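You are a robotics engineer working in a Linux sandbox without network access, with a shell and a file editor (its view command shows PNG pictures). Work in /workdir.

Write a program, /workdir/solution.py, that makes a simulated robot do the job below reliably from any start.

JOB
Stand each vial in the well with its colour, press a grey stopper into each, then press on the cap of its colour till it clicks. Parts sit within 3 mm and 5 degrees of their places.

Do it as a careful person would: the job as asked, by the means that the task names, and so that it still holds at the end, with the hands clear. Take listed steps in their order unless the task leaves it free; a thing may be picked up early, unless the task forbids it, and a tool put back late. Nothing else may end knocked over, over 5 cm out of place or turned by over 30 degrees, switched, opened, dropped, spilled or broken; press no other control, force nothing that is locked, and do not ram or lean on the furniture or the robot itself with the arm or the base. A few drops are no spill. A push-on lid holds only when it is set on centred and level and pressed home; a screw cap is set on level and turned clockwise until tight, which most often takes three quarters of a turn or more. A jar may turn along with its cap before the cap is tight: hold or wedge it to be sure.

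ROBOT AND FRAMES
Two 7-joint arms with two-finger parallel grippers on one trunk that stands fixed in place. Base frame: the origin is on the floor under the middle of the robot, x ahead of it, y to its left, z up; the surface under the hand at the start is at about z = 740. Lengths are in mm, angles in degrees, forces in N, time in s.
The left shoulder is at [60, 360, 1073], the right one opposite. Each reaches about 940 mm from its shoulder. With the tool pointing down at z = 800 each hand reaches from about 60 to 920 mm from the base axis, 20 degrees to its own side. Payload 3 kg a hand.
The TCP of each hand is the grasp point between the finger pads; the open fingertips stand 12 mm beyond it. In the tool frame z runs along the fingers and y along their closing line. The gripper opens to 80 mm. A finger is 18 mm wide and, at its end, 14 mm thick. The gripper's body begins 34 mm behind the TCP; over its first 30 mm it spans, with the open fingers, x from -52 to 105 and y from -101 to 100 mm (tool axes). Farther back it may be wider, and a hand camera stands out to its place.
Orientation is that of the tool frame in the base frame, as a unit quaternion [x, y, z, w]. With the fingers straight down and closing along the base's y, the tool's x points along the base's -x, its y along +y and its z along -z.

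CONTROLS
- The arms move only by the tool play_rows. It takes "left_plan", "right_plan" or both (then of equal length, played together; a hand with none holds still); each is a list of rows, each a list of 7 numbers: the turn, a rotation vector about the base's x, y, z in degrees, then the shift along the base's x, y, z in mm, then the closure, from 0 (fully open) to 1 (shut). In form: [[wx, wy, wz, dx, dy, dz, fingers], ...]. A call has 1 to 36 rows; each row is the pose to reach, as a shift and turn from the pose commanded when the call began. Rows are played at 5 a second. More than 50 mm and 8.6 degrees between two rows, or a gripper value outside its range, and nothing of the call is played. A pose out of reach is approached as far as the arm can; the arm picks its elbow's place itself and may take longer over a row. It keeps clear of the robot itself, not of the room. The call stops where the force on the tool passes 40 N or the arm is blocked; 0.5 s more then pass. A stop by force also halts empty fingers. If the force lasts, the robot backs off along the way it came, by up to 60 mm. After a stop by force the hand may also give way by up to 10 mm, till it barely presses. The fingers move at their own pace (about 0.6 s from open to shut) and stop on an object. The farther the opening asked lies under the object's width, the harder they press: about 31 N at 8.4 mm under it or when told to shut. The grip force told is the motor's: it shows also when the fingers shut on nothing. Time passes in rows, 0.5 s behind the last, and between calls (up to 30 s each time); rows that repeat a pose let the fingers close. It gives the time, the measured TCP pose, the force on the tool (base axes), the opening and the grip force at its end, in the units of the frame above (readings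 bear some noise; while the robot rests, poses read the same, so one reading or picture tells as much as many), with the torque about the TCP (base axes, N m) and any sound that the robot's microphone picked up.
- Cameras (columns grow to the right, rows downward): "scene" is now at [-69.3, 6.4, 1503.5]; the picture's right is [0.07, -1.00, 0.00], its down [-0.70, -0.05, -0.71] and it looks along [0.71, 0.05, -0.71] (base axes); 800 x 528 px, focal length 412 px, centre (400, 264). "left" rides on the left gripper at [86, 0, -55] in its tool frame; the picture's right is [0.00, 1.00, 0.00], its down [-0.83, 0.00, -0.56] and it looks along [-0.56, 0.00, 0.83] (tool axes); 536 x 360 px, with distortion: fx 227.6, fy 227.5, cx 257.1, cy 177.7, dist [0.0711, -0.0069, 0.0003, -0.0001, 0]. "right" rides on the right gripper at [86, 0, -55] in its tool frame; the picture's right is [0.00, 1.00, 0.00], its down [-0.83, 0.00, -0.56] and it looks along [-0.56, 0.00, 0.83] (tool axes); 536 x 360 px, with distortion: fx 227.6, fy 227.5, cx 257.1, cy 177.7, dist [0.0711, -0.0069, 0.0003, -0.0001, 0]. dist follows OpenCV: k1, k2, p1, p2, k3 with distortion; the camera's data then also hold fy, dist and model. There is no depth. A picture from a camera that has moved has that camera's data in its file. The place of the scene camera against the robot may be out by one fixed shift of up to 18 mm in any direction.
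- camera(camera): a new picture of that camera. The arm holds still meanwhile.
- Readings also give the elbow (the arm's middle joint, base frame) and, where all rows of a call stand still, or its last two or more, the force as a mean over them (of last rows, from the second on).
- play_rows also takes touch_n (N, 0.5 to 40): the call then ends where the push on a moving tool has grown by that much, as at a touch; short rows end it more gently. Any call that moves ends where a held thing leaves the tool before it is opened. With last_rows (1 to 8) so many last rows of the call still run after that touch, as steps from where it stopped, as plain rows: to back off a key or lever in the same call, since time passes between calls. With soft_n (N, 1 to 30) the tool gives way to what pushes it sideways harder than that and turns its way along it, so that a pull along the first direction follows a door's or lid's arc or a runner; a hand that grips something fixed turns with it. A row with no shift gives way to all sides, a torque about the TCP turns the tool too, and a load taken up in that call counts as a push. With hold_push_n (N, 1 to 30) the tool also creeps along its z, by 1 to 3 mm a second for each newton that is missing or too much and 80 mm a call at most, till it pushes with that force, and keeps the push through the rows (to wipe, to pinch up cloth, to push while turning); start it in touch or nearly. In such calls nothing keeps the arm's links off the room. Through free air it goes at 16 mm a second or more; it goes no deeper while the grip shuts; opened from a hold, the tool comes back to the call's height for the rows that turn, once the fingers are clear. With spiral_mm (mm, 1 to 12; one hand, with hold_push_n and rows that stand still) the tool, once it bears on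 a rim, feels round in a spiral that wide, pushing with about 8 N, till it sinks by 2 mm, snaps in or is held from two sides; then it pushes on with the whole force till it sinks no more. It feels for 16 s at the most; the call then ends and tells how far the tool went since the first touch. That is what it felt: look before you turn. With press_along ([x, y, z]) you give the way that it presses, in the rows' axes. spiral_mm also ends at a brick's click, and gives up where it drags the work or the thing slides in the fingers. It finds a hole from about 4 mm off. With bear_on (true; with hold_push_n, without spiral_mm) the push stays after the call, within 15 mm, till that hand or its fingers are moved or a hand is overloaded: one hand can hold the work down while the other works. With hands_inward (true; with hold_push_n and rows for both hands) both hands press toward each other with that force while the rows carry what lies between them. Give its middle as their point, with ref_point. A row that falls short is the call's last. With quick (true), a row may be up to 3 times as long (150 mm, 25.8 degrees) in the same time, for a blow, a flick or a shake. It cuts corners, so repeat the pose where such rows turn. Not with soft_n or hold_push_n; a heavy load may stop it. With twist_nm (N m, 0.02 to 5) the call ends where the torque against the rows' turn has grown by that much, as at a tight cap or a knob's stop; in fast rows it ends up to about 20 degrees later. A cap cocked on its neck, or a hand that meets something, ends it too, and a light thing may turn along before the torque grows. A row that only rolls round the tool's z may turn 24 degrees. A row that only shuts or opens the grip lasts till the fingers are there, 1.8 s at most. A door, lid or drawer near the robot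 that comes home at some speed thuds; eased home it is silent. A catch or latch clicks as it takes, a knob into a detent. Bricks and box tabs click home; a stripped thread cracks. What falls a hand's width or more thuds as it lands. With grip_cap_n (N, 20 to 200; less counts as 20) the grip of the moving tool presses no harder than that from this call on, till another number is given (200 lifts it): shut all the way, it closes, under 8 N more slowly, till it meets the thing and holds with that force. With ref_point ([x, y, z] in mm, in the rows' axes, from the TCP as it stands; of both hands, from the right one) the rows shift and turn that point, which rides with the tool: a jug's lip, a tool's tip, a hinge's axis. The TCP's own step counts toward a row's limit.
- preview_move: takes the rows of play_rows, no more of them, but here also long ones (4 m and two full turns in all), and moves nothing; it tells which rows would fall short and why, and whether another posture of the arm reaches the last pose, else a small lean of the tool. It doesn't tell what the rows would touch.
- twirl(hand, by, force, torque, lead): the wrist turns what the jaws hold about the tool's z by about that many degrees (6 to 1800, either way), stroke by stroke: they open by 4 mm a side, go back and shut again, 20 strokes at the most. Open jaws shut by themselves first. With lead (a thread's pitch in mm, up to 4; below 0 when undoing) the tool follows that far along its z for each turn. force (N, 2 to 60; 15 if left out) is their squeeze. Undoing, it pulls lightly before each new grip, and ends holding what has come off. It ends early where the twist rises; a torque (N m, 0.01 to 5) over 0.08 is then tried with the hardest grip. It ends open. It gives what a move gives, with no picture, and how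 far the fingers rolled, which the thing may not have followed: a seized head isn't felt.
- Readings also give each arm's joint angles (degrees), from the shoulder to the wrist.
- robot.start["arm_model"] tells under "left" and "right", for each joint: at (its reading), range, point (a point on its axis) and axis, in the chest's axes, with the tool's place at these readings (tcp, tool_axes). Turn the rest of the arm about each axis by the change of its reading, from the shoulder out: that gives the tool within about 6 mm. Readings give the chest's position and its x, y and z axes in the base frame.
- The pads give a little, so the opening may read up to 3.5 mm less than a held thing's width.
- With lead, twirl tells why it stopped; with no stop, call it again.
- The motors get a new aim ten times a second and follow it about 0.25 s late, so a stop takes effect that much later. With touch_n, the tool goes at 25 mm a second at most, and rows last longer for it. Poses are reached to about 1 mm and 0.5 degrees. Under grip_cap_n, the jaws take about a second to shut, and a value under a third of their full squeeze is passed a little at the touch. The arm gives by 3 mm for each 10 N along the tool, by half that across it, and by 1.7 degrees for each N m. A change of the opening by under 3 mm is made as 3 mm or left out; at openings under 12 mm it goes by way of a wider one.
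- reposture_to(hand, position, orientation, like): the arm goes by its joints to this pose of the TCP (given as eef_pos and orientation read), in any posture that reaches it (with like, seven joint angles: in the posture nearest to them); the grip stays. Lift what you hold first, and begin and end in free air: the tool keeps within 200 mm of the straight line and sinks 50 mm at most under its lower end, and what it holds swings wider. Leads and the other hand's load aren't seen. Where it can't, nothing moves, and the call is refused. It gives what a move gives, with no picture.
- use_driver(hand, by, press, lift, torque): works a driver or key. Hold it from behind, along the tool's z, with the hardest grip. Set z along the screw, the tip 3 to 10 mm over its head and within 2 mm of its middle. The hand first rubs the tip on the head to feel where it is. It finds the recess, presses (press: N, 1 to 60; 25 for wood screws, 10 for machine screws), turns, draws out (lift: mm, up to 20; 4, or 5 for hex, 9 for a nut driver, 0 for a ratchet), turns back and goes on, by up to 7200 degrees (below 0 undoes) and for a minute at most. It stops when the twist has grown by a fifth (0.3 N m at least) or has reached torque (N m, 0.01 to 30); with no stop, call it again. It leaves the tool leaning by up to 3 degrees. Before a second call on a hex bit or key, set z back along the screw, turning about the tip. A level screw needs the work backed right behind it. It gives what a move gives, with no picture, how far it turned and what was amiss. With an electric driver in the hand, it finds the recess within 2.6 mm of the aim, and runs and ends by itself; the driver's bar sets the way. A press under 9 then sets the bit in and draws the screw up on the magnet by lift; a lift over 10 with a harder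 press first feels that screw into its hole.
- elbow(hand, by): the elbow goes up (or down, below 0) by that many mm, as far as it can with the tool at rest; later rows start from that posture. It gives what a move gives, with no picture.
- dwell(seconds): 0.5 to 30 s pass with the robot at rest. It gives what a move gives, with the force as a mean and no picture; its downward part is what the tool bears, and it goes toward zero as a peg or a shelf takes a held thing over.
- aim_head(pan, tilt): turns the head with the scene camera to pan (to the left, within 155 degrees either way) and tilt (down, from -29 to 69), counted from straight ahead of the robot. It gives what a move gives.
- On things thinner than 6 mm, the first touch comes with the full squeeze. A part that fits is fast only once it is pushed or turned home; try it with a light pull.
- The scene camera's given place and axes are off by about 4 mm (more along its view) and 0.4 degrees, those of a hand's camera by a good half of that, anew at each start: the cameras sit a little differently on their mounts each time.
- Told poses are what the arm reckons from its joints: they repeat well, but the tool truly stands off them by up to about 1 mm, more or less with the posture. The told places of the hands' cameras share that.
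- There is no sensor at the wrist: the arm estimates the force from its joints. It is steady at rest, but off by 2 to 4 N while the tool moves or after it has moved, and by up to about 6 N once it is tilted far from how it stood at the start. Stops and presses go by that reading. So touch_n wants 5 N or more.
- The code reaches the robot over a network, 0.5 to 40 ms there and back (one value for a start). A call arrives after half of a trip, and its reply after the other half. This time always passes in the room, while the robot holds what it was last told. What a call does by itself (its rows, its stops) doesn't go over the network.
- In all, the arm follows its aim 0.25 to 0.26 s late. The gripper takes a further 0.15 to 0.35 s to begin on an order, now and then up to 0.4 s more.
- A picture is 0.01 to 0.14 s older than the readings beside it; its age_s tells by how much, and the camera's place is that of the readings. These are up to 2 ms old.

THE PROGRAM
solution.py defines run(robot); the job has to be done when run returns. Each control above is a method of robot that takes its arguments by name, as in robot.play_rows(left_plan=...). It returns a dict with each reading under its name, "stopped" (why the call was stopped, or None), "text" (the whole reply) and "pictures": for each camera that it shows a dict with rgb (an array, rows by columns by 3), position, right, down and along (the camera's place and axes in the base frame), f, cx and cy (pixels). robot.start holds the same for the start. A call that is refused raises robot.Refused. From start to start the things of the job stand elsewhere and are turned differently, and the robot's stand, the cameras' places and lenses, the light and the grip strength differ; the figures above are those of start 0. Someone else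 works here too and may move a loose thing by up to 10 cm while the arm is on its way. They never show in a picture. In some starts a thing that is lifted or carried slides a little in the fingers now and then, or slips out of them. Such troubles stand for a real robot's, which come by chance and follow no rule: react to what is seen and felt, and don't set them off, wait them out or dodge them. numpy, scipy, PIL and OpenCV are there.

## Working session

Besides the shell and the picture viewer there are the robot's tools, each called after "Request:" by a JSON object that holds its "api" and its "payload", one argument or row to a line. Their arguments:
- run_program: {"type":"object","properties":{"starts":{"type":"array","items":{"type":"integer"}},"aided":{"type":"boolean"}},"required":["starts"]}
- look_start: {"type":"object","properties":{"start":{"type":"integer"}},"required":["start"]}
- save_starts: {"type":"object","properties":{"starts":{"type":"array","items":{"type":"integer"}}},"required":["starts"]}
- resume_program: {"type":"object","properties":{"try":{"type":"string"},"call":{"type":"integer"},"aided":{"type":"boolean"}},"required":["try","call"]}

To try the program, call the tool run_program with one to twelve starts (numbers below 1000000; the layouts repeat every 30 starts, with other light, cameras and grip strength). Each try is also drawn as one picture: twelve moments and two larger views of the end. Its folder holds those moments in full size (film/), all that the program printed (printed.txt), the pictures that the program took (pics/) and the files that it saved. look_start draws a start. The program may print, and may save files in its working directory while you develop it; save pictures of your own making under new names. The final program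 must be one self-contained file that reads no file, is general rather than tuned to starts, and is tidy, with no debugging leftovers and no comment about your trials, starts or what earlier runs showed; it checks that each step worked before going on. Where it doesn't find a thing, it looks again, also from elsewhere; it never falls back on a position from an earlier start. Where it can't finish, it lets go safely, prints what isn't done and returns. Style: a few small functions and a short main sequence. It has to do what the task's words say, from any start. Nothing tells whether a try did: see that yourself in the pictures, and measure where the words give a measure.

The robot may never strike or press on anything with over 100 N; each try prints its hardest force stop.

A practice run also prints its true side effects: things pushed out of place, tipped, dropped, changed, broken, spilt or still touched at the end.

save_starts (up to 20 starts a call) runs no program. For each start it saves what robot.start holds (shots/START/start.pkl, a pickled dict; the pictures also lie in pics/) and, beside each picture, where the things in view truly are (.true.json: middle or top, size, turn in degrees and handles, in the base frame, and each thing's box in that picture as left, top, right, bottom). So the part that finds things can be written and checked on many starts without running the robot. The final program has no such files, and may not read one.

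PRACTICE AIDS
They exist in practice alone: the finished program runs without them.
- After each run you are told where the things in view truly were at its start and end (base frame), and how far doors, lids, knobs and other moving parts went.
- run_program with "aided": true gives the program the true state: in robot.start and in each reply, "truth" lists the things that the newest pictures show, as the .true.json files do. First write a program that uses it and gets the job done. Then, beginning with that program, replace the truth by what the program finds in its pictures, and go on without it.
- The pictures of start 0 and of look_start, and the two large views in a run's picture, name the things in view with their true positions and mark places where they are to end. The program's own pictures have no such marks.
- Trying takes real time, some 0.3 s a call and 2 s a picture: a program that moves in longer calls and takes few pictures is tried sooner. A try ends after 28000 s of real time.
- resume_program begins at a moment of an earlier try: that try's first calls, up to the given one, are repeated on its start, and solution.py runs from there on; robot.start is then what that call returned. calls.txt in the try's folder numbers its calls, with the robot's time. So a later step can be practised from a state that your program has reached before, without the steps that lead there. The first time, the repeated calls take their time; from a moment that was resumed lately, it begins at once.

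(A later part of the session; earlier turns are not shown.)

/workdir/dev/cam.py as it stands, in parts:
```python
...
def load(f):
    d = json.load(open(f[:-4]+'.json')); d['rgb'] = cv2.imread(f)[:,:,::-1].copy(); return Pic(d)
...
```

```bash
cd /workdir && cat src/d_plan.py
```

```text
# ---------------------------------------------------------------- reach and clearance

SIDES = {"left": 1, "right": -1}
DOWN = np.diag([-1.0, 1.0, -1.0])
TIP = np.array([9.0, 0.0, 12.2])
HAND_BOXES = (((-21, 21), (-101, 101), (-100, -34)), ((-52, -28), (-16, 16), (-82, -42)),
              ((75, 110), (-14, 14), (-84, -47)), ((21, 82), (-14, 14), (-95, -68)),
              ((-42, 42), (-42, 42), (-250, -100)), ((-75, -20), (-75, -20), (-150, -115)))
FINGER_BOXES = (((-9, 9), (0, 14), (-5, 12.2)), ((-10, 10), (6, 20), (-20, -5)), ((-10, 10), (10, 26), (-34, -20)))


def skin(box, spacing):
    points = grid(*(np.linspace(a, b, int((b - a) / spacing) + 2) for a, b in box)).reshape(-1, 3)
    return points[np.isclose(points[:, :, None], box).any((1, 2))]


BODY = np.vstack([skin(box, 16) for box in HAND_BOXES])
FINGER = np.vstack([skin(box, 8) for box in FINGER_BOXES])


def fingers(opening):
    finger = FINGER + Y * opening / 2
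    return np.vstack([finger, finger * [1, -1, 1]])


def strain(side, tool, slack=0.0):
    """How hard a pose is for the arm, from 0 up; infinite beyond its reach or its wrist's range."""
    shoulder, z = np.array([60.0, 360.0 * SIDES[side], 1073.0]), tool.R[:, 2]
    forearm = unit((tool.p - shoulder) * [1, 1, 0]) - 0.5 * Z
    for _ in range(5):
        out = unit(forearm - z * (forearm @ z))
        span = tool.p - 207 * z - 88 * out - shoulder
        length, level = np.linalg.norm(span), unit(span * [1, 1, 0])
        fold = np.arccos(np.clip((393 ** 2 + length ** 2 - 327 ** 2) / (2 * 393 * length), -1, 1))
        pitch = np.arcsin(span[2] / length) - fold - np.radians(12)
        forearm = level * np.cos(pitch) + Z * np.sin(pitch)
    roll = SIDES[side] * np.degrees(np.arctan2(np.cross(out, tool.R[:, 0]) @ z, -out @ tool.R[:, 0]))
    roll, bend = abs((roll + 225) % 360 - 180), angle(forearm, z)
    if not 300 < length < 706 + slack / 2 or roll > 135 + slack or not 25 - slack / 2 < bend < 140 + slack:
        return np.inf
    return (max(length - 650, 0) / 40) ** 2 + (max(roll - 90, 0) / 45) ** 2 + (max(45 - bend, 0) / 20) ** 2


def crowding(scene, tool, opening):
    """How near the hand comes to things, from 0 up; infinite where it would touch."""
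    gaps = np.r_[scene.gaps(placed(tool, fingers(opening))) + 3, scene.gaps(placed(tool, BODY))]
    return np.inf if gaps.min() < 4.5 else ((np.maximum(18 - gaps, 0) / 9) ** 2).sum()


def swing_of(R):
    """Splits the tool's turn into a lean (a rotation vector) and a yaw."""
    axis = np.cross(R[:, 2], Z)
    lean = unit(axis) * angle(R[:, 2], -Z)
    return lean, heading((turn(lean, -1) @ R @ DOWN)[:, 0])


def between(a, b, step, turns=0):
    """Poses from a to b, so spaced that each may be one row; with turns, the long way round."""
    (lean_a, yaw_a), (lean_b, yaw_b) = swing_of(a.R), swing_of(b.R)
    yaw = (yaw_b - yaw_a + 180) % 360 - 180
    yaw -= 360 * turns * np.sign(yaw)
    count = int(max(np.linalg.norm(b.p - a.p) / step, (abs(yaw) + np.linalg.norm(lean_b - lean_a)) / 8.2)) + 1
    return [Pose(a.p + (b.p - a.p) * t, turn(lean_a + (lean_b - lean_a) * t, 1) @ turn(Z, yaw_a + yaw * t) @ DOWN)
            for t in np.arange(1, count + 1) / count]


def through(stops, step, turns=0):
    """Poses along the stops; with turns, the middle leg turns the long way round."""
    return [pose for k, (a, b) in enumerate(zip(stops, stops[1:])) if apart(a, b) > 0.01
            for pose in between(a, b, step, turns * (k == 1))]


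def route(scene, side, start, goal, opening, held=None):
    """The poses of a clear way from start to goal, or None. A held part is kept low while it can be."""
    points, step = np.vstack([BODY, fingers(opening)] + ([held.hull()] if held else [])), 30 if held else 42
    margin = min([18] + [scene.gaps(placed(pose, points)).min() - 2 for pose in (start, goal)])

    def clear(pose):
        return strain(side, pose, 20) < np.inf and scene.gaps(placed(pose, points)).min() > margin
    detours = product((0, 70, 160), (0, 25, 50, 80, 120), (0, 1))
    for back, lift, turns in sorted(detours, key=lambda three: three[0] / 2 + three[1] + 99 * three[2]):
        top = max(start.p[2], goal.p[2]) + lift
        first, last = at_height(start, top), at_height(goal, top)
        across = [first] + through([first, moved(first, -X * back), moved(last, -X * back), last], step, turns)
        if all(map(clear, across)):
            low = [start] + list(takewhile(clear, (at_height(pose, start.p[2]) for pose in across[1:] if held)))
            way = low[1:] + through([low[-1], at_height(low[-1], top)], step) + across[len(low):]
            return way + through([last, goal], step)
    return None


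# ---------------------------------------------------------------- grasps

# How far along a part's axis the pads reach, and the part's width there.
GRIPS = {"vial": ((32.0, 32.0), (-4.0, 52.0), (-20.0, 52.0), (-34.0, 52.0)), "stopper": ((-1.0, 31.0),), "cap": ((-4.0, 40.0),)}
RIGHTS_ITSELF = {"vial": (0,), "stopper": (0, 15, 30), "cap": (0, 15, 30)}
PLAY = 13.0
Hold = namedtuple("Hold", "side pose width cost")
Plan = namedtuple("Plan", "cost hold grasp goal")


def pitched(pitch, point, height):
    """A part's pose in the tool's frame, with its axis through a point at a height of the part."""
    R = turn(Y, pitch) @ DOWN
    return Pose(point - R[:, 2] * height, R)


def holds(part, pitches):
    for (level, width), pitch, side in product(GRIPS[part.kind], pitches, SIDES):
        depth = 8.7 * abs(np.cos(np.radians(pitch))) + 9 * abs(np.sin(np.radians(pitch)))
        pose = pitched(pitch, 3.5 * Z, level + depth)
        if part.at(pose).gap(BODY).min() > 4:
            swings = abs(level + depth + 8) * abs(np.sin(np.radians(part.tilt))) if part.kind == "vial" else 0
            yield Hold(side, pose, width, (pitch != 0) + swings / 12)


def tool_poses(part, inside):
    """The tool's poses, closing level, that have the part at this pose in the tool's frame."""
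    axis = part.pose.R[:, 2]
    turns = ([tipped(part.tilt, heading(axis)) @ turn(Z, spin) for spin in (0, 180)] if 5 < part.tilt < 175
             else [tipped(180 * (axis[2] < 0), yaw) for yaw in range(0, 360, 15)])
    tools = [compose(Pose(part.pose.p, R), inverse(inside)) for R in turns]
    return [tool for tool in tools if tool.R[2, 2] < -0.4]


def best_tool(scene, hold, tools, near, inertia=0.007):
    """The cost of the easiest of these tool poses and that pose; each degree turned from near costs too."""
    def effort(tool):
        return strain(hold.side, tool) + (angle(tool.R[:, 2], -Z) / 18) ** 2 + inertia * angle(tool.R[:, 0], near.R[:, 0])
    best = np.inf, None
    for cost, tool in sorted(((effort(tool), tool) for tool in tools), key=lambda pair: pair[0]):
        if cost < best[0]:
            best = min(best, (cost + crowding(scene, tool, hold.width + PLAY), tool), key=lambda pair: pair[0])
    return best


def grasps(scene, part, hands, pitches):
    """Each hold that a hand can take of a loose part, with its cost and the tool's pose."""
    rest = scene.changed(without=part)
    for hold in holds(part, pitches):
        cost, tool = best_tool(rest, hold, tool_poses(part, hold.pose), hands[hold.side])
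        if tool:
            yield cost + hold.cost, hold, tool


def plan_fitting(scene, part, seat, hands):
    """The easiest way to take an upright part straight to its seat, or None."""
    plans, rest = [], scene.changed(without=part)
    for cost, hold, grasp in grasps(scene, part, hands, range(-30, 31, 10)) if part.tilt < 5 else ():
        more, tool = best_tool(rest, hold, tool_poses(seat, hold.pose), grasp)
        if tool and hold.width < 50:
            plans.append(Plan(cost + more, hold, grasp, seat))
    return min(plans, key=lambda plan: plan.cost, default=None)


def free_spots(scene, part):
    """Spots on the board with room all round, the roomiest and nearest first."""
    spots = placed(scene.board, grid([-85, -35, 15], np.arange(-300, 301, 40), [0]).reshape(-1, 3))
    tag = placed(scene.board, [-120, 305, 0])

    def cost(spot):
        room = min(scene.gaps((spot + Z * 20)[None])[2:].min(), np.linalg.norm(spot - tag) - 60)
        far = min(np.hypot(spot[0] - 60, spot[1] - 360 * sign) for sign in (1, -1))
        return np.inf if room < 45 else (max(110 - room, 0) / 20) ** 2 + np.linalg.norm(spot - part.pose.p) / 80 + max(far - 650, 0) / 30
    return [spot for value, spot in sorted(((cost(spot), spot) for spot in spots), key=lambda pair: pair[0]) if value < np.inf]


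def set_downs(part, spot, tilts):
    """The poses in which a part may be let go on a spot, for each of these tilts."""
    return [part.at(Pose(spot, tipped(tilt, toward))).resting(BOARD_TOP)
            for tilt in tilts for toward in range(0, 360, 30 if tilt else 360)]


def best_set_down(scene, hold, goals, near):
    best = np.inf, None, None
    for goal in goals:
        cost, tool = best_tool(scene, hold, tool_poses(goal, hold.pose), near)
        best = min(best, (cost + (goal.tilt % 90 / 15) ** 2, tool, goal), key=lambda three: three[0])
    return best


def plan_staging(scene, part, hands, usable):
    """The easiest way to stand a part on a usable free spot; failing that, to lay it there."""
    rest = scene.changed(without=part)
    options = sorted(grasps(scene, part, hands, range(-150, 151, 10)), key=lambda three: three[0])
    for tilts in (RIGHTS_ITSELF[part.kind], (90,)):
        for spot in islice(filter(usable, free_spots(rest, part)), 3):
            best, goals = Plan(np.inf, None, None, None), set_downs(part, spot, tilts)
            for cost, hold, grasp in options:
                if cost < best.cost:
                    more, _, goal = best_set_down(rest, hold, goals, grasp)
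                    best = min(best, Plan(cost + more, hold, grasp, goal), key=lambda plan: plan.cost)
            if best.hold:
                return best
    return None
```

```bash
cd /workdir && cat dev/ed.py; grep -vE " look " runs/013_start4/notes.txt | cut -c1-220 | sed -n 1,140p
```

```text
def sub(f,a,b):
    f='/workdir/'+f; s=open(f).read(); assert s.count(a)==1,(f,s.count(a),a); open(f,'w').write(s.replace(a,b))
def cut(f,a,b,new):
    "replace from a up to (not including) b"
    f='/workdir/'+f; s=open(f).read(); assert s.count(a)==1,(f,s.count(a),a); i=s.index(a); j=s.index(b,i) if b else len(s); open(f,'w').write(s[:i]+new+s[j:])
0 found red cap [ 796.8 -299.8  756.5] t0>0 err [0.8 1.2 0.5] t0 0.90
0 found green cap [779.4 -44.3 756.5] t0>0 err [0.4 1.7 0.5] t0 0.86
0 found blue cap [ 617.1 -165.9  756.5] t0>0 err [1.1 1.1 0.5] t0 0.93
0 found red vial [791.9  74.6 796. ] t0>0 err [0.9 0.6 0. ] t0 0.61
0 found green vial [884.3 291.5 761.9] t93>2 err [ 1.3  0.5 -2.1] t92 0.36
0 found blue vial [781.7 351.3 796. ] t0>0 err [-0.3  1.3  0. ] t0 0.66
0 found grey stopper [ 656.1 -315.   755.5] t0>0 err [1.1 1.  0.5] t0 0.93
0 found grey stopper [ 747.5 -357.2  755.5] t0>0 err [0.5 0.8 0.5] t0 0.81
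0 found grey stopper [ 798.6 -225.7  755.5] t0>0 err [0.6 1.3 0.5] t0 0.74
21 play r n12 [ 399.5 -499.9 1040.1] l0 y0 w80.0 off[-0.5  0.1  0.1] F[ 0.2 -2.   1. ] j[ -9 -31 -13 153  -8  57 -16]   
24 play l n9 [781.2 351.4 890.3] l0 y-15 w45.1 off[-0.5  0.1  0.1] F[-2.5 -1.2  0.4] j[  0  42   1  83  -1  55 -14]   
24 close blue vial [782.1 350.3 796. ] t0>0 err [0.1 0.3 0. ] t0 moved [ 0.3 -1.   0. ] 0.74 views 1
24 plan blue vial left w32 pitch -0 cost 0.1 grasp [782.1 350.3 840.2] l0 y-15 goal [673.6 -67.4 802. ] t0
25 play l n2 [781.9 350.3 890.6] l0 y-15 w45.1 off[-0.2  0.   0.4] F[-2.7 -0.2  2.2] j[  0  42   1  83  -1  55 -14]   
27 play l n11 [782.3 350.3 839.9] l0 y-15 w45.1 off[ 0.2  0.  -0.3] F[-3.3  0.5  3.1] j[  0  47   1  83  -1  50 -14] {'touch_n': 9}  
29 play l n2 [782.3 350.4 840.2] l0 y-15 w31.1 off[0.  0.1 0.3] F[-2.9  1.   3.3] j[  0  46   1  84  -1  50 -13]   
30 play l n3 [781.9 350.5 875.9] l0 y-15 w31.1 off[-0.4  0.1 -0.3] F[-3.   1.5  1.8] j[  0  43   1  84  -1  53 -14]   
34 play l n16 [674.6 -68.  898.5] l0 y-15 w31.1 off[ 0.5 -0.4  0.3] F[0.5 0.3 2.7] j[31 47  6 73 -5 60 22]   
34 held blue vial [ 0.  -0.2 -0.3] a0.0 0.79 | [ 0.  -0.2 -0.3] a0.0 0.79 | [ 1.1 -0.1 -2.5] a-0.2 0.72  err [ 0.1  0.1 -0.4] t0
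34 block [672.6   9.6 777. ] moved [-0.4 -0.9  0. ]
34 vial off [-7.   1.8  0. ] 0.41 err [ -7.4   1.4 -53. ] t0
36 play l n6 [674.4 -68.6 871.4] l0 y-15 w31.1 off[ 0.3 -0.3 -0.5] F[-1.9  1.6  1.5] j[31 50  6 73 -5 58 22] {'touch_n': 9}  
40 play l n16 [674.2 -68.5 846.6] l0 y-15 w31.1 off[ 0.1 -0.2  5.7] F[-3.5 -0.1  3.1] j[31 52  6 74 -5 55 22] {'touch_n': 8}  stopped in row 16 (left hand): the force on the tool changed
40 insert blue vial left 0.7 lateral [ 0.1 -0.4]
40 insert blue vial left 0.7 lateral [ 0.1 -0.4]
41 play l n2 [674.2 -68.4 846.6] l0 y-15 w45.1 off[0.  0.1 0. ] F[-3.4  0.   2.8] j[31 52  6 74 -5 55 22]   
42 play l n3 [674.2 -68.5 896.4] l0 y-15 w45.1 off[ 0.  -0.1 -0.2] F[-1.4  1.   0.1] j[30 47  6 74 -5 59 22]   
42 block [672.4   9.1 777. ] moved [-0.3 -0.5  0. ]
42 vial off [ 0.7 -0.7  0. ] 0.63 err [ 0.9 -0.6  0. ] t0
46 play l n6 [791.6  75.2 889.6] l0 y-15 w45.1 off[-0.3  0.6 -0.6] F[-1.7  1.4  0.7] j[19 58  4 55 -4 67  8]   
46 close red vial [790.8  74.3 796. ] t0>0 err [-0.2  0.3  0. ] t0 moved [-1.2 -0.3  0. ] 0.67 views 1
46 plan red vial left w32 pitch -0 cost 1.4 grasp [790.8  74.3 840.2] l0 y-15 goal [671.6  87.1 802. ] t0
47 play l n2 [791.  74. 891.] l0 y-15 w45.1 off[ 0.2 -0.3  0.8] F[-2.3  0.3  1. ] j[19 58  4 55 -4 67  8]   
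50 play l n11 [790.6  74.6 839.8] l0 y-15 w45.1 off[-0.2  0.3 -0.4] F[-2.2  0.4  2.5] j[19 62  4 56 -4 63  8] {'touch_n': 9}  
52 play l n2 [790.6  74.6 839.6] l0 y-15 w31.5 off[ 0.   0.  -0.2] F[-2.3  0.3  2.8] j[19 62  4 55 -4 63  8]   
53 play l n3 [790.6  75.  876.5] l0 y-15 w31.5 off[0.  0.4 0.9] F[-3.3 -0.1 -0.4] j[19 59  4 56 -4 66  8]   
54 play l n5 [670.5  86.8 896.2] l0 y-15 w31.5 off[-0.8 -0.3 -1.4] F[-3.7 -0.1  1. ] j[20 32  5 99 -4 48 11]   
54 held red vial [-0.   0.1 -0. ] a0.0 0.71 | [0.  0.1 0. ] a0.0 0.71 | [-1.7  0.1  2.6] a0.3 0.69  err [-0.2  0.8 -0.4] t0
54 block [672.1  10.3 777. ] moved [-0.3  1.2  0. ]
54 vial off [-6.8  1.5  0. ] 0.36 err [ -6.6   3.8 -51. ] t0
56 play l n5 [672.   87.7 872.4] l0 y-15 w31.5 off[ 1.  -0.5  0.8] F[-2.   1.9  1.3] j[19 35  5 99 -4 46 11] {'touch_n': 9}  
60 play l n16 [671.2  88.1 845.9] l0 y-15 w31.5 off[ 0.2 -0.1  5.3] F[-2.2  1.4  2.7] j[20 37  5 99 -4 44 12] {'touch_n': 8}  stopped in row 16 (left hand): the force on the tool changed
60 insert red vial left 0.3 lateral [0.3 0. ]
60 insert red vial left 0.3 lateral [0.3 0. ]
61 play l n2 [671.2  88.1 845.9] l0 y-15 w44.4 off[0. 0. 0.] F[-2.3  1.5  2.7] j[20 37  5 99 -4 44 12]   
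62 play l n3 [670.5  88.3 895.8] l0 y-15 w44.4 off[-0.7  0.2 -0.1] F[-2.3  1.3  1.3] j[20 32  5 99 -4 48 12]   
62 block [672.5  10.  777. ] moved [ 0.4 -0.3  0. ]
62 vial off [0.3 0.2 0. ] 0.59 err [0.1 0.2 0. ] t0
67 play l n8 [860.6 290.2 887.9] l7 y2 w64.4 off[ 0.3 -0.4 -0.1] F[-1.4  1.6  2.6] j[ 6 57 -1 58  0 58  8]   
68 play l n2 [857.9 359.6 887.8] l7 y3 w64.4 off[ 0.2 -0.5 -0.1] F[-2.6  0.   2.2] j[ 1 55 -1 62  1 56  2]   
68 close green vial [884.2 291.5 762. ] t92>4 err [ 1.2  0.5 -2. ] t92 moved [-0.  -0.1  0.1] 0.70 views 2
68 plan green vial left w52 pitch 100 cost 41.2 grasp [860.2 289.9 766.3] l8 y4 goal [685.4 230.3 774.5] t90
71 play l n3 [859.3 291.5 887.9] l8 y3 w64.4 off[-0.9  1.6 -0.1] F[-0.9  0.5  1.8] j[ 6 56 -1 62  0 55  9]   
78 play l n25 [861.  288.8 766.4] l8 y3 w64.4 off[ 0.8 -1.1  0.1] F[-1.8 -0.4  1.1] j[ 6 69 -1 55  0 47  9] {'touch_n': 9}  
79 play l n2 [861.  288.8 766.4] l8 y3 w49.9 off[0. 0. 0.] F[-1.8 -0.6  1.1] j[ 6 69 -1 55  0 47  9]   
80 play l n3 [860.6 288.9 801.8] l8 y3 w49.9 off[-0.4  0.1 -0.6] F[-2.6  2.5  0.2] j[ 6 64 -1 58  0 49  9]   
85 play l n18 [697.2 250.8 813.8] l10 y-120 w49.9 off[ 0.   0.2 -0.4] F[-3.   1.6  1.1] j[ -19   44   30  101  -16   45 -103]   
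85 elbow (7.8, array([0.1, 0.1, 0.5]))
85 held green vial [-0.1 -0.1 -0.4] a0.0 0.35 | [0.6 1.  3.4] a0.0 0.05 | [-7.2 -0.5  5. ] a2.4 0.68 SWUNG err [-4.7 -7.4 -5.6] t90
87 play l n2 [702.  257.3 810.4] l13 y-120 w49.9 off[ 0.2 -0.2 -0.1] F[-1.5  0.8  1.5] j[  -1   41    9   99    8   46 -120]   
89 play l n5 [701.7 257.8 785.4] l12 y-120 w49.9 off[-0.1  0.3 -0.1] F[-4.1  1.6  1.8] j[  -1   44    9   98    8   44 -120] {'touch_n': 9}  
91 play l n7 [702.4 257.5 777.1] l12 y-120 w49.9 off[ 0.6 -0.   4.6] F[-2.3 -1.2  3.6] j[  -1   45    9   98    7   44 -120] {'touch_n': 6}  stopped in row 7 (left hand): the force on the tool changed 
92 play l n2 [702.4 257.5 777.2] l12 y-120 w65.1 off[0.  0.  0.1] F[-2.2 -1.2  3.3] j[  -1   45    9   98    7   44 -120]   
93 play l n5 [701.4 257.8 886.9] l12 y-120 w65.1 off[-1.   0.3 -1.1] F[-2.2  2.7  0.7] j[  -2   33   10   99    7   53 -118]   
97 play l n2 [691.5 238.9 889. ] l10 y-120 w65.1 off[ 0.9 -0.3  1. ] F[-1.7  0.8  0.3] j[   0   31   10  103    6   50 -115]   
98 play l n2 [751.9 204.4 888.8] l10 y-120 w65.1 off[-0.2  0.5 -0.2] F[-1.4  1.   2. ] j[   3   42   10   83    3   58 -111]   
98 close green vial [690.3 236.9 772.3] t93>-120 err [ 0.3 -0.1 -0.7] t92 moved [ 4.9  6.6 -2.2] 0.71 views 2
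98 plan green vial left w52 pitch 100 cost 37.8 grasp [695.4 245.6 776.3] l7 y-120 goal [685.4 230.3 774.5] t90
100 play l n3 [695.4 245.3 888.4] l7 y-120 w65.1 off[ 0.  -0.3  0.4] F[-5.   1.3  0.4] j[   0   31    9  103    3   49 -113]   
105 play l n23 [695.1 245.4 776.3] l7 y-120 w65.1 off[-0.3 -0.2  0. ] F[-3.9  3.2  2. ] j[   2   43    8  101    3   39 -115] {'touch_n': 9}  
107 play l n2 [695.1 245.3 776.2] l7 y-120 w49.7 off[ 0.  -0.1 -0.1] F[-2.5  2.3  2. ] j[   2   43    8  102    3   38 -115]   
108 play l n3 [695.  245.9 811.6] l7 y-120 w49.7 off[-0.1  0.6 -0.6] F[-1.6  1.4  2.5] j[   1   39    8  103    3   42 -115]   
109 play l n2 [690.5 238.6 813.8] l10 y-120 w49.7 off[ 0.1 -0.2 -0.1] F[-1.7  1.8  0.6] j[   0   39   10  103    5   43 -115]   
109 held green vial [-0.1 -1.1 -0.7] a0.0 0.45 | [1.3 0.2 7.6] a0.0 0.07 | [-4.2 -0.   5.2] a11.4 0.28  err [-0.3  0.6  0.1] t90
110 play l n2 [691.5 238.3 807.2] l10 y-120 w49.7 off[0.2 0.  0. ] F[-2.3  2.2  1.5] j[   0   40   10  102    4   43 -115]   
112 play l n6 [690.7 237.7 783. ] l10 y-120 w49.7 off[-0.6 -0.6  0.8] F[-1.2 -0.1  1.9] j[   0   42   10  102    4   40 -116] {'touch_n': 9}  
113 play l n7 [691.8 238.5 777.6] l10 y-120 w49.7 off[0.5 0.2 8.4] F[-2.9  1.5  3.5] j[   0   43   10  101    4   40 -116] {'touch_n': 6}  stopped in row 5 (left hand): the force on the tool changed 
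115 play l n2 [691.8 238.6 777.6] l10 y-120 w64.6 off[0.  0.1 0. ] F[-3.   1.7  3.2] j[   0   43   10  101    4   40 -116]   
116 play l n5 [691.3 238.6 887.4] l10 y-120 w64.6 off[-0.5  0.  -0.6] F[-1.1  0.9  2.7] j[  -1   31   11  103    4   50 -114]   
119 play l n2 [691.3 239.6 888.6] l10 y-120 w64.6 off[0.7 0.4 0.6] F[-2.6 -2.2  2.4] j[  -1   31   11  103    5   50 -114]   
120 play l n2 [752.3 204.8 888.7] l10 y-120 w64.6 off[ 0.1 -0.2  0.1] F[-2.  -1.   3.7] j[   2   42   11   83    3   58 -111]   
120 close green vial [686.1 229.5 772.3] t93>-120 err [ 0.1 -0.5 -0.7] t92 moved [ 0.7 -0.8 -2.2] 0.73 views 2
120 plan green vial left w52 pitch 100 cost 37.8 grasp [691.1 238.3 776.2] l7 y-120 goal [685.4 230.3 774.5] t90
123 play l n3 [690.7 237.5 887.3] l7 y-120 w64.6 off[-0.4 -0.8 -0.7] F[-4.1  2.2  2. ] j[   0   31   11  104    2   49 -112]   
128 play l n23 [690.8 239.  776.8] l7 y-119 w64.6 off[-0.3  0.7  0.6] F[-3.2  1.   2. ] j[   2   43    9  102    2   38 -113] {'touch_n': 9}  
130 play l n2 [690.7 239.  776.6] l7 y-119 w49.5 off[-0.1  0.  -0.2] F[-4.2  1.6  1.9] j[   2   43    9  102    2   38 -113]   
131 play l n3 [691.  239.  812.4] l7 y-119 w49.5 off[ 0.3  0.  -0.2] F[-3.1  0.5 -0.3] j[   1   38    9  103    2   41 -112]   
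132 play l n2 [691.  239.3 814. ] l10 y-120 w49.5 off[ 0.2 -0.3 -0.3] F[-2.6  1.   1.1] j[  -1   39   11  103    4   43 -115]   
132 held green vial [-0.1 -0.7 -0.7] a0.0 0.41 | [1.4 0.8 7.9] a0.0 0.10 | [ 7.3  1.2 12.1] a30.3 0.38  err [ 0.1  0.4 -0.1] t89
133 play l n2 [690.8 239.2 807.9] l10 y-120 w49.5 off[-0.6 -0.   0.2] F[-1.9  0.8  2.2] j[  -1   40   11  103    4   42 -115]   
134 play l n6 [692.3 239.1 783. ] l10 y-120 w49.5 off[ 0.9 -0.1  0.3] F[-1.1  2.   1.6] j[   0   43   10  101    3   41 -114] {'touch_n': 9}  
136 play l n7 [691.1 239.2 778.3] l10 y-120 w49.5 off[-0.3 -0.   8.6] F[-3.6  1.   4.1] j[  -1   43   11  102    3   40 -115] {'touch_n': 6}  stopped in row 4 (left hand): the force on the tool changed 
137 play l n2 [691.1 239.2 778.3] l10 y-120 w64.4 off[0. 0. 0.] F[-3.5  0.9  3.9] j[  -1   43   11  102    3   40 -115]   
139 play l n5 [691.5 239.6 887.7] l10 y-120 w64.4 off[ 0.4  0.4 -0.3] F[-3.6  1.5  2.5] j[  -3   31   13  103    4   50 -114]   
142 play l n2 [690.  239.3 887.9] l10 y-120 w64.4 off[-0.6  0.1 -0.1] F[-2.1  0.   3.4] j[  -3   31   13  103    4   50 -114]   
143 play l n2 [750.6 205.1 888. ] l10 y-120 w64.4 off[-0.1  0.7  0.1] F[-3.2  1.8  3.7] j[   1   42   12   84    2   58 -110]   
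143 close green vial [684.9 229.5 772.3] t92>-120 err [-0.1  0.5 -0.7] t92 moved [-0.6 -0.8 -2.2] 0.74 views 2
143 plan green vial left w52 pitch 100 cost 37.8 grasp [690.  238.2 776.2] l8 y-120 goal [685.4 230.3 774.5] t90
145 play l n2 [690.  237.1 888.4] l7 y-120 w64.4 off[ 0.  -1.1  0.4] F[-1.9  1.3  0.9] j[  -2   30   12  105    1   48 -112]   
150 play l n23 [690.2 238.4 775.8] l8 y-120 w64.4 off[ 0.2  0.2 -0.4] F[-2.5  1.   3.3] j[   0   43   10  102    0   39 -112] {'touch_n': 9}  
152 play l n2 [690.3 238.4 775.8] l8 y-120 w49.7 off[0.1 0.  0. ] F[-2.3  0.1  3. ] j[   0   43   10  102    0   39 -112]   
153 play l n3 [690.  238.2 812.3] l8 y-120 w49.7 off[-0.3 -0.2  0.5] F[-0.8 -0.2  0.2] j[   0   39   11  103    1   42 -112]   
154 play l n2 [691.2 239.1 812.8] l10 y-120 w49.7 off[ 0.5 -0.3 -0.7] F[-1.7  1.3  1.1] j[  -2   39   12  102    3   43 -115]   
154 held green vial [-0.2 -0.7 -0.9] a0.0 0.46 | [0.4 0.7 2. ] a0.0 0.12 | [-5.7 -0.8  6.1] a4.7 0.73 SWUNG err [-3.2 -5.4 -6.2] t90
155 play l n2 [694.6 245.4 811.3] l14 y-120 w49.7 off[-0.5  0.1  0.2] F[-1.9  1.5  1.4] j[  -5   41   14  100    6   46 -118]   
157 play l n6 [695.2 245.2 786.1] l15 y-120 w49.7 off[ 0.1 -0.1 -0. ] F[-3.6 -0.4  1.7] j[  -5   44   14   99    5   44 -118] {'touch_n': 9}  
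159 play l n7 [695.2 246.  780. ] l15 y-120 w49.7 off[0.1 0.7 6.9] F[-1.7 -0.9  4.8] j[  -5   45   14   98    5   44 -118] {'touch_n': 6}  stopped in row 6 (left hand): the force on the tool changed 
160 play l n2 [695.1 246.  780. ] l15 y-120 w64.6 off[-0.1  0.   0. ] F[-1.9 -0.6  4.1] j[  -5   45   14   98    5   44 -118]   
162 play l n5 [695.  245.8 887.3] l15 y-120 w64.6 off[-0.1 -0.2 -0.7] F[-2.9  2.5  0.3] j[  -7   33   16  100    6   54 -117]   
165 play l n2 [691.1 239.  888.8] l10 y-120 w64.6 off[ 0.5 -0.2  0.8] F[-2.1  0.2  3.3] j[  -4   31   14  103    2   50 -113]   
166 play l n2 [751.7 203.8 888.6] l10 y-120 w64.6 off[ 0.2  0.2 -0.2] F[-1.7  1.3  1.1] j[   0   43   14   83    0   58 -110]   
166 close green vial [687.7 233.3 771.8] t92>-120 err [-0.3 -0.7 -1.2] t92 moved [ 2.2  3.  -2.7] 0.71 views 2
166 plan green vial left w52 pitch 100 cost 37.8 grasp [692.7 242.  775.7] l8 y-120 goal [685.4 230.3 774.5] t90
168 play l n3 [692.3 241.6 888.1] l7 y-120 w64.6 off[-0.4 -0.4  0.1] F[-2.8 -0.2  3. ] j[  -3   31   14  104    0   48 -111]   
173 play l n23 [692.7 242.4 775.7] l7 y-120 w64.6 off[-0.   0.4 -0. ] F[-3.6  1.3  1.5] j[  -1   43   11  102   -1   38 -112] {'touch_n': 9}  
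175 play l n2 [692.5 242.4 775.3] l7 y-120 w49.7 off[-0.2  0.  -0.4] F[-2.8  0.3  2.4] j[  -1   43   11  102   -1   38 -112]   
176 play l n3 [692.7 242.4 811.4] l7 y-120 w49.7 off[0.2 0.  0.1] F[-2.4  1.2 -0.1] j[  -2   39   12  103   -1   41 -112]   
177 play l n2 [690.5 239.1 813.2] l10 y-120 w49.7 off[-0.2 -0.2 -0.3] F[-4.3  1.9  0.8] j[  -3   39   14  102    1   44 -114]   
177 held green vial [-0.2 -0.8 -1. ] a0.0 0.38 | [0.3 0.2 1.7] a0.0 0.18 | [ 0.8 -0.6 13.2] a24.9 0.55 SWUNG err [ -1.1  -2.  -14.8] t89
179 play l n4 [695.1 245.5 814.6] l34 y-120 w49.7 off[0.4 0.2 0.5] F[-1.6  2.4  1.9] j[ -16   48   23   90   15   62 -127]   
180 play l n6 [695.  245.  788.9] l35 y-120 w49.7 off[ 0.3 -0.3 -0.2] F[0.4 1.8 2.2] j[ -16   52   23   88   14   61 -127] {'touch_n': 9}  
181 play l n7 [694.7 245.1 788.8] l35 y-120 w49.7 off[-0.  -0.2 12.7] F[-3.1  1.4  3.1] j[ -16   52   23   89   14   60 -128] {'touch_n': 6}  stopped in row 3 (left hand): the force on the tool changed 
183 play l n2 [694.7 245.1 788.8] l35 y-120 w64.6 off[0. 0. 0.] F[-3.3  1.5  3.2] j[ -16   52   23   89   14   60 -128]   
184 play l n4 [693.8 244.9 887.9] l35 y-120 w64.6 off[-0.9 -0.2 -0.1] F[-1.7  0.4  0.4] j[ -18   41   25   91   16   68 -124]   
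188 play l n5 [691.5 240.2 888.3] l10 y-120 w64.6 off[0.9 1.  0.3] F[-1.7  1.6  2. ] j[  -7   32   18  103    0   50 -112]   
189 play l n2 [752.  205.8 888.5] l10 y-120 w64.6 off[-0.3  0.3  0.2] F[-1.2  2.1  1.9] j[  -3   43   17   83   -2   58 -108]   
189 close green vial [680.9 222.1 771.6] t92>-120 err [-0.1 -0.9 -1.4] t92 moved [-4.5 -8.2 -2.9] 0.72 views 2
189 plan green vial left w52 pitch 100 cost 37.9 grasp [685.9 230.9 775.5] l8 y-120 goal [685.4 230.3 774.5] t90
191 play l n3 [685.6 230.1 888.3] l8 y-120 w64.6 off[-0.3 -0.8  0.3] F[-1.   2.6  0.8] j[  -6   31   18  105   -2   48 -109]   
196 play l n23 [686.3 231.3 774.4] l8 y-119 w64.6 off[ 0.4  0.4 -1.1] F[-3.5  1.4  3.1] j[  -4   44   15  103   -5   38 -108] {'touch_n': 9}  
198 play l n2 [686.3 230.9 774.5] l8 y-119 w49.5 off[ 0.  -0.4  0.1] F[-3.7  1.3  3.1] j[  -4   44   15  103   -5   38 -108]   
199 play l n3 [685.5 231.2 811.1] l8 y-119 w49.5 off[-0.8  0.3  0.6] F[-1.8 -0.5  1.3] j[  -5   39   16  104   -4   41 -108]   
200 play l n2 [691.3 239.4 812.3] l10 y-120 w49.5 off[ 0.6  0.1 -0.7] F[-1.8  0.5  1.6] j[  -6   40   16  102   -2   43 -112]   
200 held green vial [-0.2 -0.7 -1.3] a0.0 0.37 | [0.4 0.1 2.5] a0.0 0.19 | [-0.1 -0.5 -2.6] a4.7 0.54 SWUNG err [-0.1 -0.1  1.4] t90
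201 play l n2 [690.7 238.5 803.8] l15 y-120 w49.5 off[-0.1 -0.2  0.2] F[-2.5  0.8  0.6] j[  -9   42   19  100    1   45 -115]   
203 play l n6 [691.4 238.1 779.3] l15 y-120 w49.5 off[ 0.6 -0.6  0.7] F[-2.4  2.1  1.9] j[  -8   45   18   99    1   43 -115] {'touch_n': 9}  
204 play l n7 [690.5 239.1 778.6] l15 y-120 w49.5 off[-0.3  0.4 13. ] F[-2.7  1.1  4.2] j[  -8   45   18  100    1   43 -115] {'touch_n': 6}  stopped in row 3 (left hand): the force on the tool changed 
205 play l n2 [690.2 239.  778.6] l14 y-120 w64.4 off[-0.3 -0.1  0. ] F[-1.5  1.5  4. ] j[  -8   45   18  100    1   42 -115]   
207 play l n5 [689.9 239.  887.7] l14 y-120 w64.4 off[-0.3  0.  -0.3] F[-1.4  0.3  1.7] j[ -11   33   21  102    3   52 -114]   
210 play l n2 [691.1 240.5 888.3] l10 y-120 w64.4 off[0.5 1.3 0.3] F[-2.3  2.2  1.3] j[  -9   32   19  103   -1   50 -111]   
```

```bash
cd /workdir && cat t22.py; cat dev/h.py; cat build.sh; python3 - <<'E'
import pickle
S=pickle.load(open('/workdir/v/scenes.pkl','rb')) if 0 else None
E
```

```text
exec(open('dev/h.py').read())
SC=pickle.load(open('v/scenes.pkl','rb'))
def lean(t): return '%d@%d'%(angle(t.R[:,2],-Z),swing_of(t.R)[1])
def pit(h): return round(np.degrees(np.arctan2(-h.pose.R[0,2],-h.pose.R[2,2])))
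for s in map(int,sys.argv[1:]):
    b,l,k,parts=SC[s]; S=Scene(Pose(*b),Pose(*l),Pose(*k)); S.loose=[Part(a,c,Pose(*p)) for a,c,p in parts]
    hands={sd:Pose(np.array([500.,300*g,1000]),DOWN) for sd,g in SIDES.items()}
    t0=time.time(); L=[]; worst=0
    full=[('vial',c) for c in COLOURS]
    def stage(part,seat,fut):
        for _ in range(3):
            usable=lambda spot: plan_fitting(S.changed(part,fut),part.at(flat_pose(*spot)).resting(749),seat,hands)
            t1=time.time(); p=plan_staging(S,part,hands,usable)
            if not p: L.append(f'NOSTAGE {part}'); return
            put=best_tool(S.changed(part),p.hold,tool_poses(p.goal,p.hold.pose),p.grasp)[1]
            L.append(f'[{part} t{part.tilt:.0f} {p.hold.side[0]} w{p.hold.width:.0f} p{pit(p.hold)} {lean(p.grasp)}>{lean(put)} t{p.goal.tilt:.0f} c{p.cost:.0f} {time.time()-t1:.0f}s]')
            part.pose=p.goal.pose if p.goal.tilt>60 else part.at(flat_pose(*p.goal.pose.p)).resting(749).pose
            if part.tilt<5: return
    for part in list(S.loose):
        if part.kind!='vial' and part.tilt<5:
            seat=S.seat(part.kind,part.colour if part.kind=='cap' else 'green')
            if not plan_fitting(S.changed(None,full),part,seat,hands) and plan_fitting(S,part,seat,hands): L.append('pre'); stage(part,seat,full)
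    for kind in ('vial','stopper','cap'):
        for c in COLOURS:
            seat=S.seat(kind,c); cands=[p for p in S.loose if p.kind==kind and p.colour==seat.colour]
            plans=[(plan_fitting(S,p,seat,hands),p) for p in cands]; ok=[x for x in plans if x[0]]
            if not ok:
                stage(cands[0],seat,[]); ok=[(plan_fitting(S,cands[0],seat,hands),cands[0])]
            p,part=min(ok,key=lambda x:x[0].cost if x[0] else 0)
            if not p: L.append(f'NOFIT {part}')
            else:
                worst=max(worst,p.cost)
                if pit(p.hold) or p.cost>12: L.append(f'{kind[0]}{c[0]} {p.hold.side[0]} p{pit(p.hold)} c{p.cost:.0f}')
            S=S.changed(part,[(kind,c)])
    print(s,'%.0fs'%(time.time()-t0),' '.join(L),flush=True)
import pickle,glob,json,time,sys,os
from functools import partial
for f in sorted(glob.glob('/workdir/src/[a-y]_*.py')): exec(compile(open(f).read(),f,'exec'))
np.set_printoptions(suppress=True,precision=2,linewidth=160)
def tool_of(r,h): return Pose(np.array(r[h+'_eef_pos'],float),Rotation.from_quat(r[h+'_orientation']).as_matrix())
NOM=np.array([85.6,0,-54.1])
def fixes(start):
    out={}
    for h in ('left','right'):
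        pic=start['pictures'][h]; t=tool_of(start,h); told=told_camera(pic)
        m,s=find_mount(pic,t,start[h+'_gripper_width']),1
        out[h]=((told.p-placed(t,NOM),t.R.T@told.R),m,s)
    return out
def mkview(pic,fx,opening=80):
    told=told_camera(pic); R=told.R@fx[0][1].T; tool=Pose(told.p-fx[0][0]-R@NOM,R)
    v=View(pic,compose(tool,fx[1]))
    return v.without([placed(tool,[[x,sd*(opening/2+y),z] for x in (-11,12) for y,z in q]) for sd in (1,-1) for q in (((-1.5,13),(16,13),(-1.5,-6),(16,-6)),((6,-5),(16,-5),(10,-34),(30,-34),(30,-20)))])
def loadlog(s):
    log=pickle.load(open(f'/workdir/runs/008_start{s}/log.pkl','rb')); fx=fixes(log[0]); V=[]
    for r in log:
        for h,p in r['pictures'].items():
            if h!='scene':
                v=mkview(p,fx[h]); v.tag=r['tag']; v.h=h; v.truth=r['truth']; V.append(v)
    return V
def draw(view,items,k=3,half=45,centre=None,half_mm=None):
    c=view.project(items[0][1].p if centre is None else centre)
    if half_mm: hp=half_mm*view.scale(items[0][1].p); k=half*k/hp; half=hp
    n=int(round(2*half*k))
    M=np.array([[k,0,-(c[0]-half)*k],[0,k,-(c[1]-half)*k]])
    im=cv2.warpAffine(np.clip(view.rgb*view.clear[...,None].clip(.6,1)*215,0,255).astype(np.uint8)[:,:,::-1].copy(),M,(n,n),flags=cv2.INTER_CUBIC)
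    for o,pose in items:
        for u in trace(o,pose,view)[1]:
            q=M@[*u,1]; cv2.circle(im,(int(q[0]*16),int(q[1]*16)),20,(0,255,255),-1,cv2.LINE_AA,4)
    return im
def tile(ims,nc,out='/workdir/v/a.png'):
    H=max(i.shape[0] for i in ims);W=max(i.shape[1] for i in ims)
    ims=[cv2.copyMakeBorder(i,0,H-i.shape[0],0,W-i.shape[1],0) for i in ims]
    while len(ims)%nc: ims.append(np.zeros_like(ims[0]))
    cv2.imwrite(out,np.vstack([np.hstack(ims[i:i+nc]) for i in range(0,len(ims),nc)]))
STARTS=[31,33,42,44,49,51,55,57]
def loadshot(s):
    st=pickle.load(open(f'/workdir/shots/{s}/start.pkl','rb')); fx=fixes(st); V=[]
    for h in ('left','right'):
        v=mkview(st['pictures'][h],fx[h]); v.h=h; v.tag='start'; V.append(v)
    return V
def truth(s):
    T={}
    for c in ['scene','left','right']:
        for t in json.load(open(f'/workdir/shots/{s%30}/pics/000_{c}.true.json'))['things']: T[(t['name'],tuple(t['centre']))]=t
    return list(T.values())

def loadsets():
    out=[]
    for s,L in pickle.load(open('/workdir/v/sets.pkl','rb')):
        V=[]
        for d in L:
            v=View.__new__(View); v.__dict__.update(d); V.append(v)
        out.append((s,V))
    return out
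def load9(s):
    log=pickle.load(open(f'/workdir/runs/009_start{s}/log.pkl','rb')); fx=fixes(log[0]); V=[]
    for r in log[1:]:
        for h,p in r['pictures'].items():
            v=mkview(p,fx[h]); v.tag=r['tag']; v.h=h; v.tool=Pose(*r['tool']); v.joints=r['joints']; v.told=told_camera(p); v.fx=fx[h]; v.age=p.get('age_s'); V.append(v)
    return V
def note(*a): pass
def loadrun(path):
    V=[]
    for i,d in enumerate(pickle.load(open(f'/workdir/runs/{path}/log.pkl','rb'))):
        h=Hand.__new__(Hand); h.pose=Pose(*d['pose']); h.mount=Pose(*d['mount']); h.width=d['width']; h.side=d['side']
        h.held=d['held'] and Part(d['held'][0],d['held'][1],Pose(*d['held'][2]))
        v=h.view(d['pic']); v.hand=h; v.truth=d['truth']; v.i=i; v.raw=d['pic']['rgb']; v.d=d; V.append(v)
    return V
def tpart(v,part):
    nm = {"vial": part.colour + " label vial", "cap": part.colour + " vial cap", "stopper": "vial stopper"}[part.kind]
    c = [t for t in v.truth if t["name"] == nm]
    return min(c, key=lambda t: np.linalg.norm(part.pose.p - t["centre"])) if c else None
#!/bin/bash
# build.sh dev | final
cd /workdir
python - "$1" "$2" <<'P'
import glob,re,sys
s='\n\n'.join(open(f).read().rstrip('\n')+'\n' for f in sorted(glob.glob('src/[a-y]_*.py')))
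if sys.argv[2]: s+=open(sys.argv[2]).read()
if sys.argv[1]=='dev': s+=open('dev/note.py').read()
else: s=re.sub(r'(?m)^\s*note\(.*\)\n','',s)
open('solution.py','w').write(s)
P
python -m pyflakes solution.py 2>/dev/null; python -c "import solution"; wc -l solution.py
```

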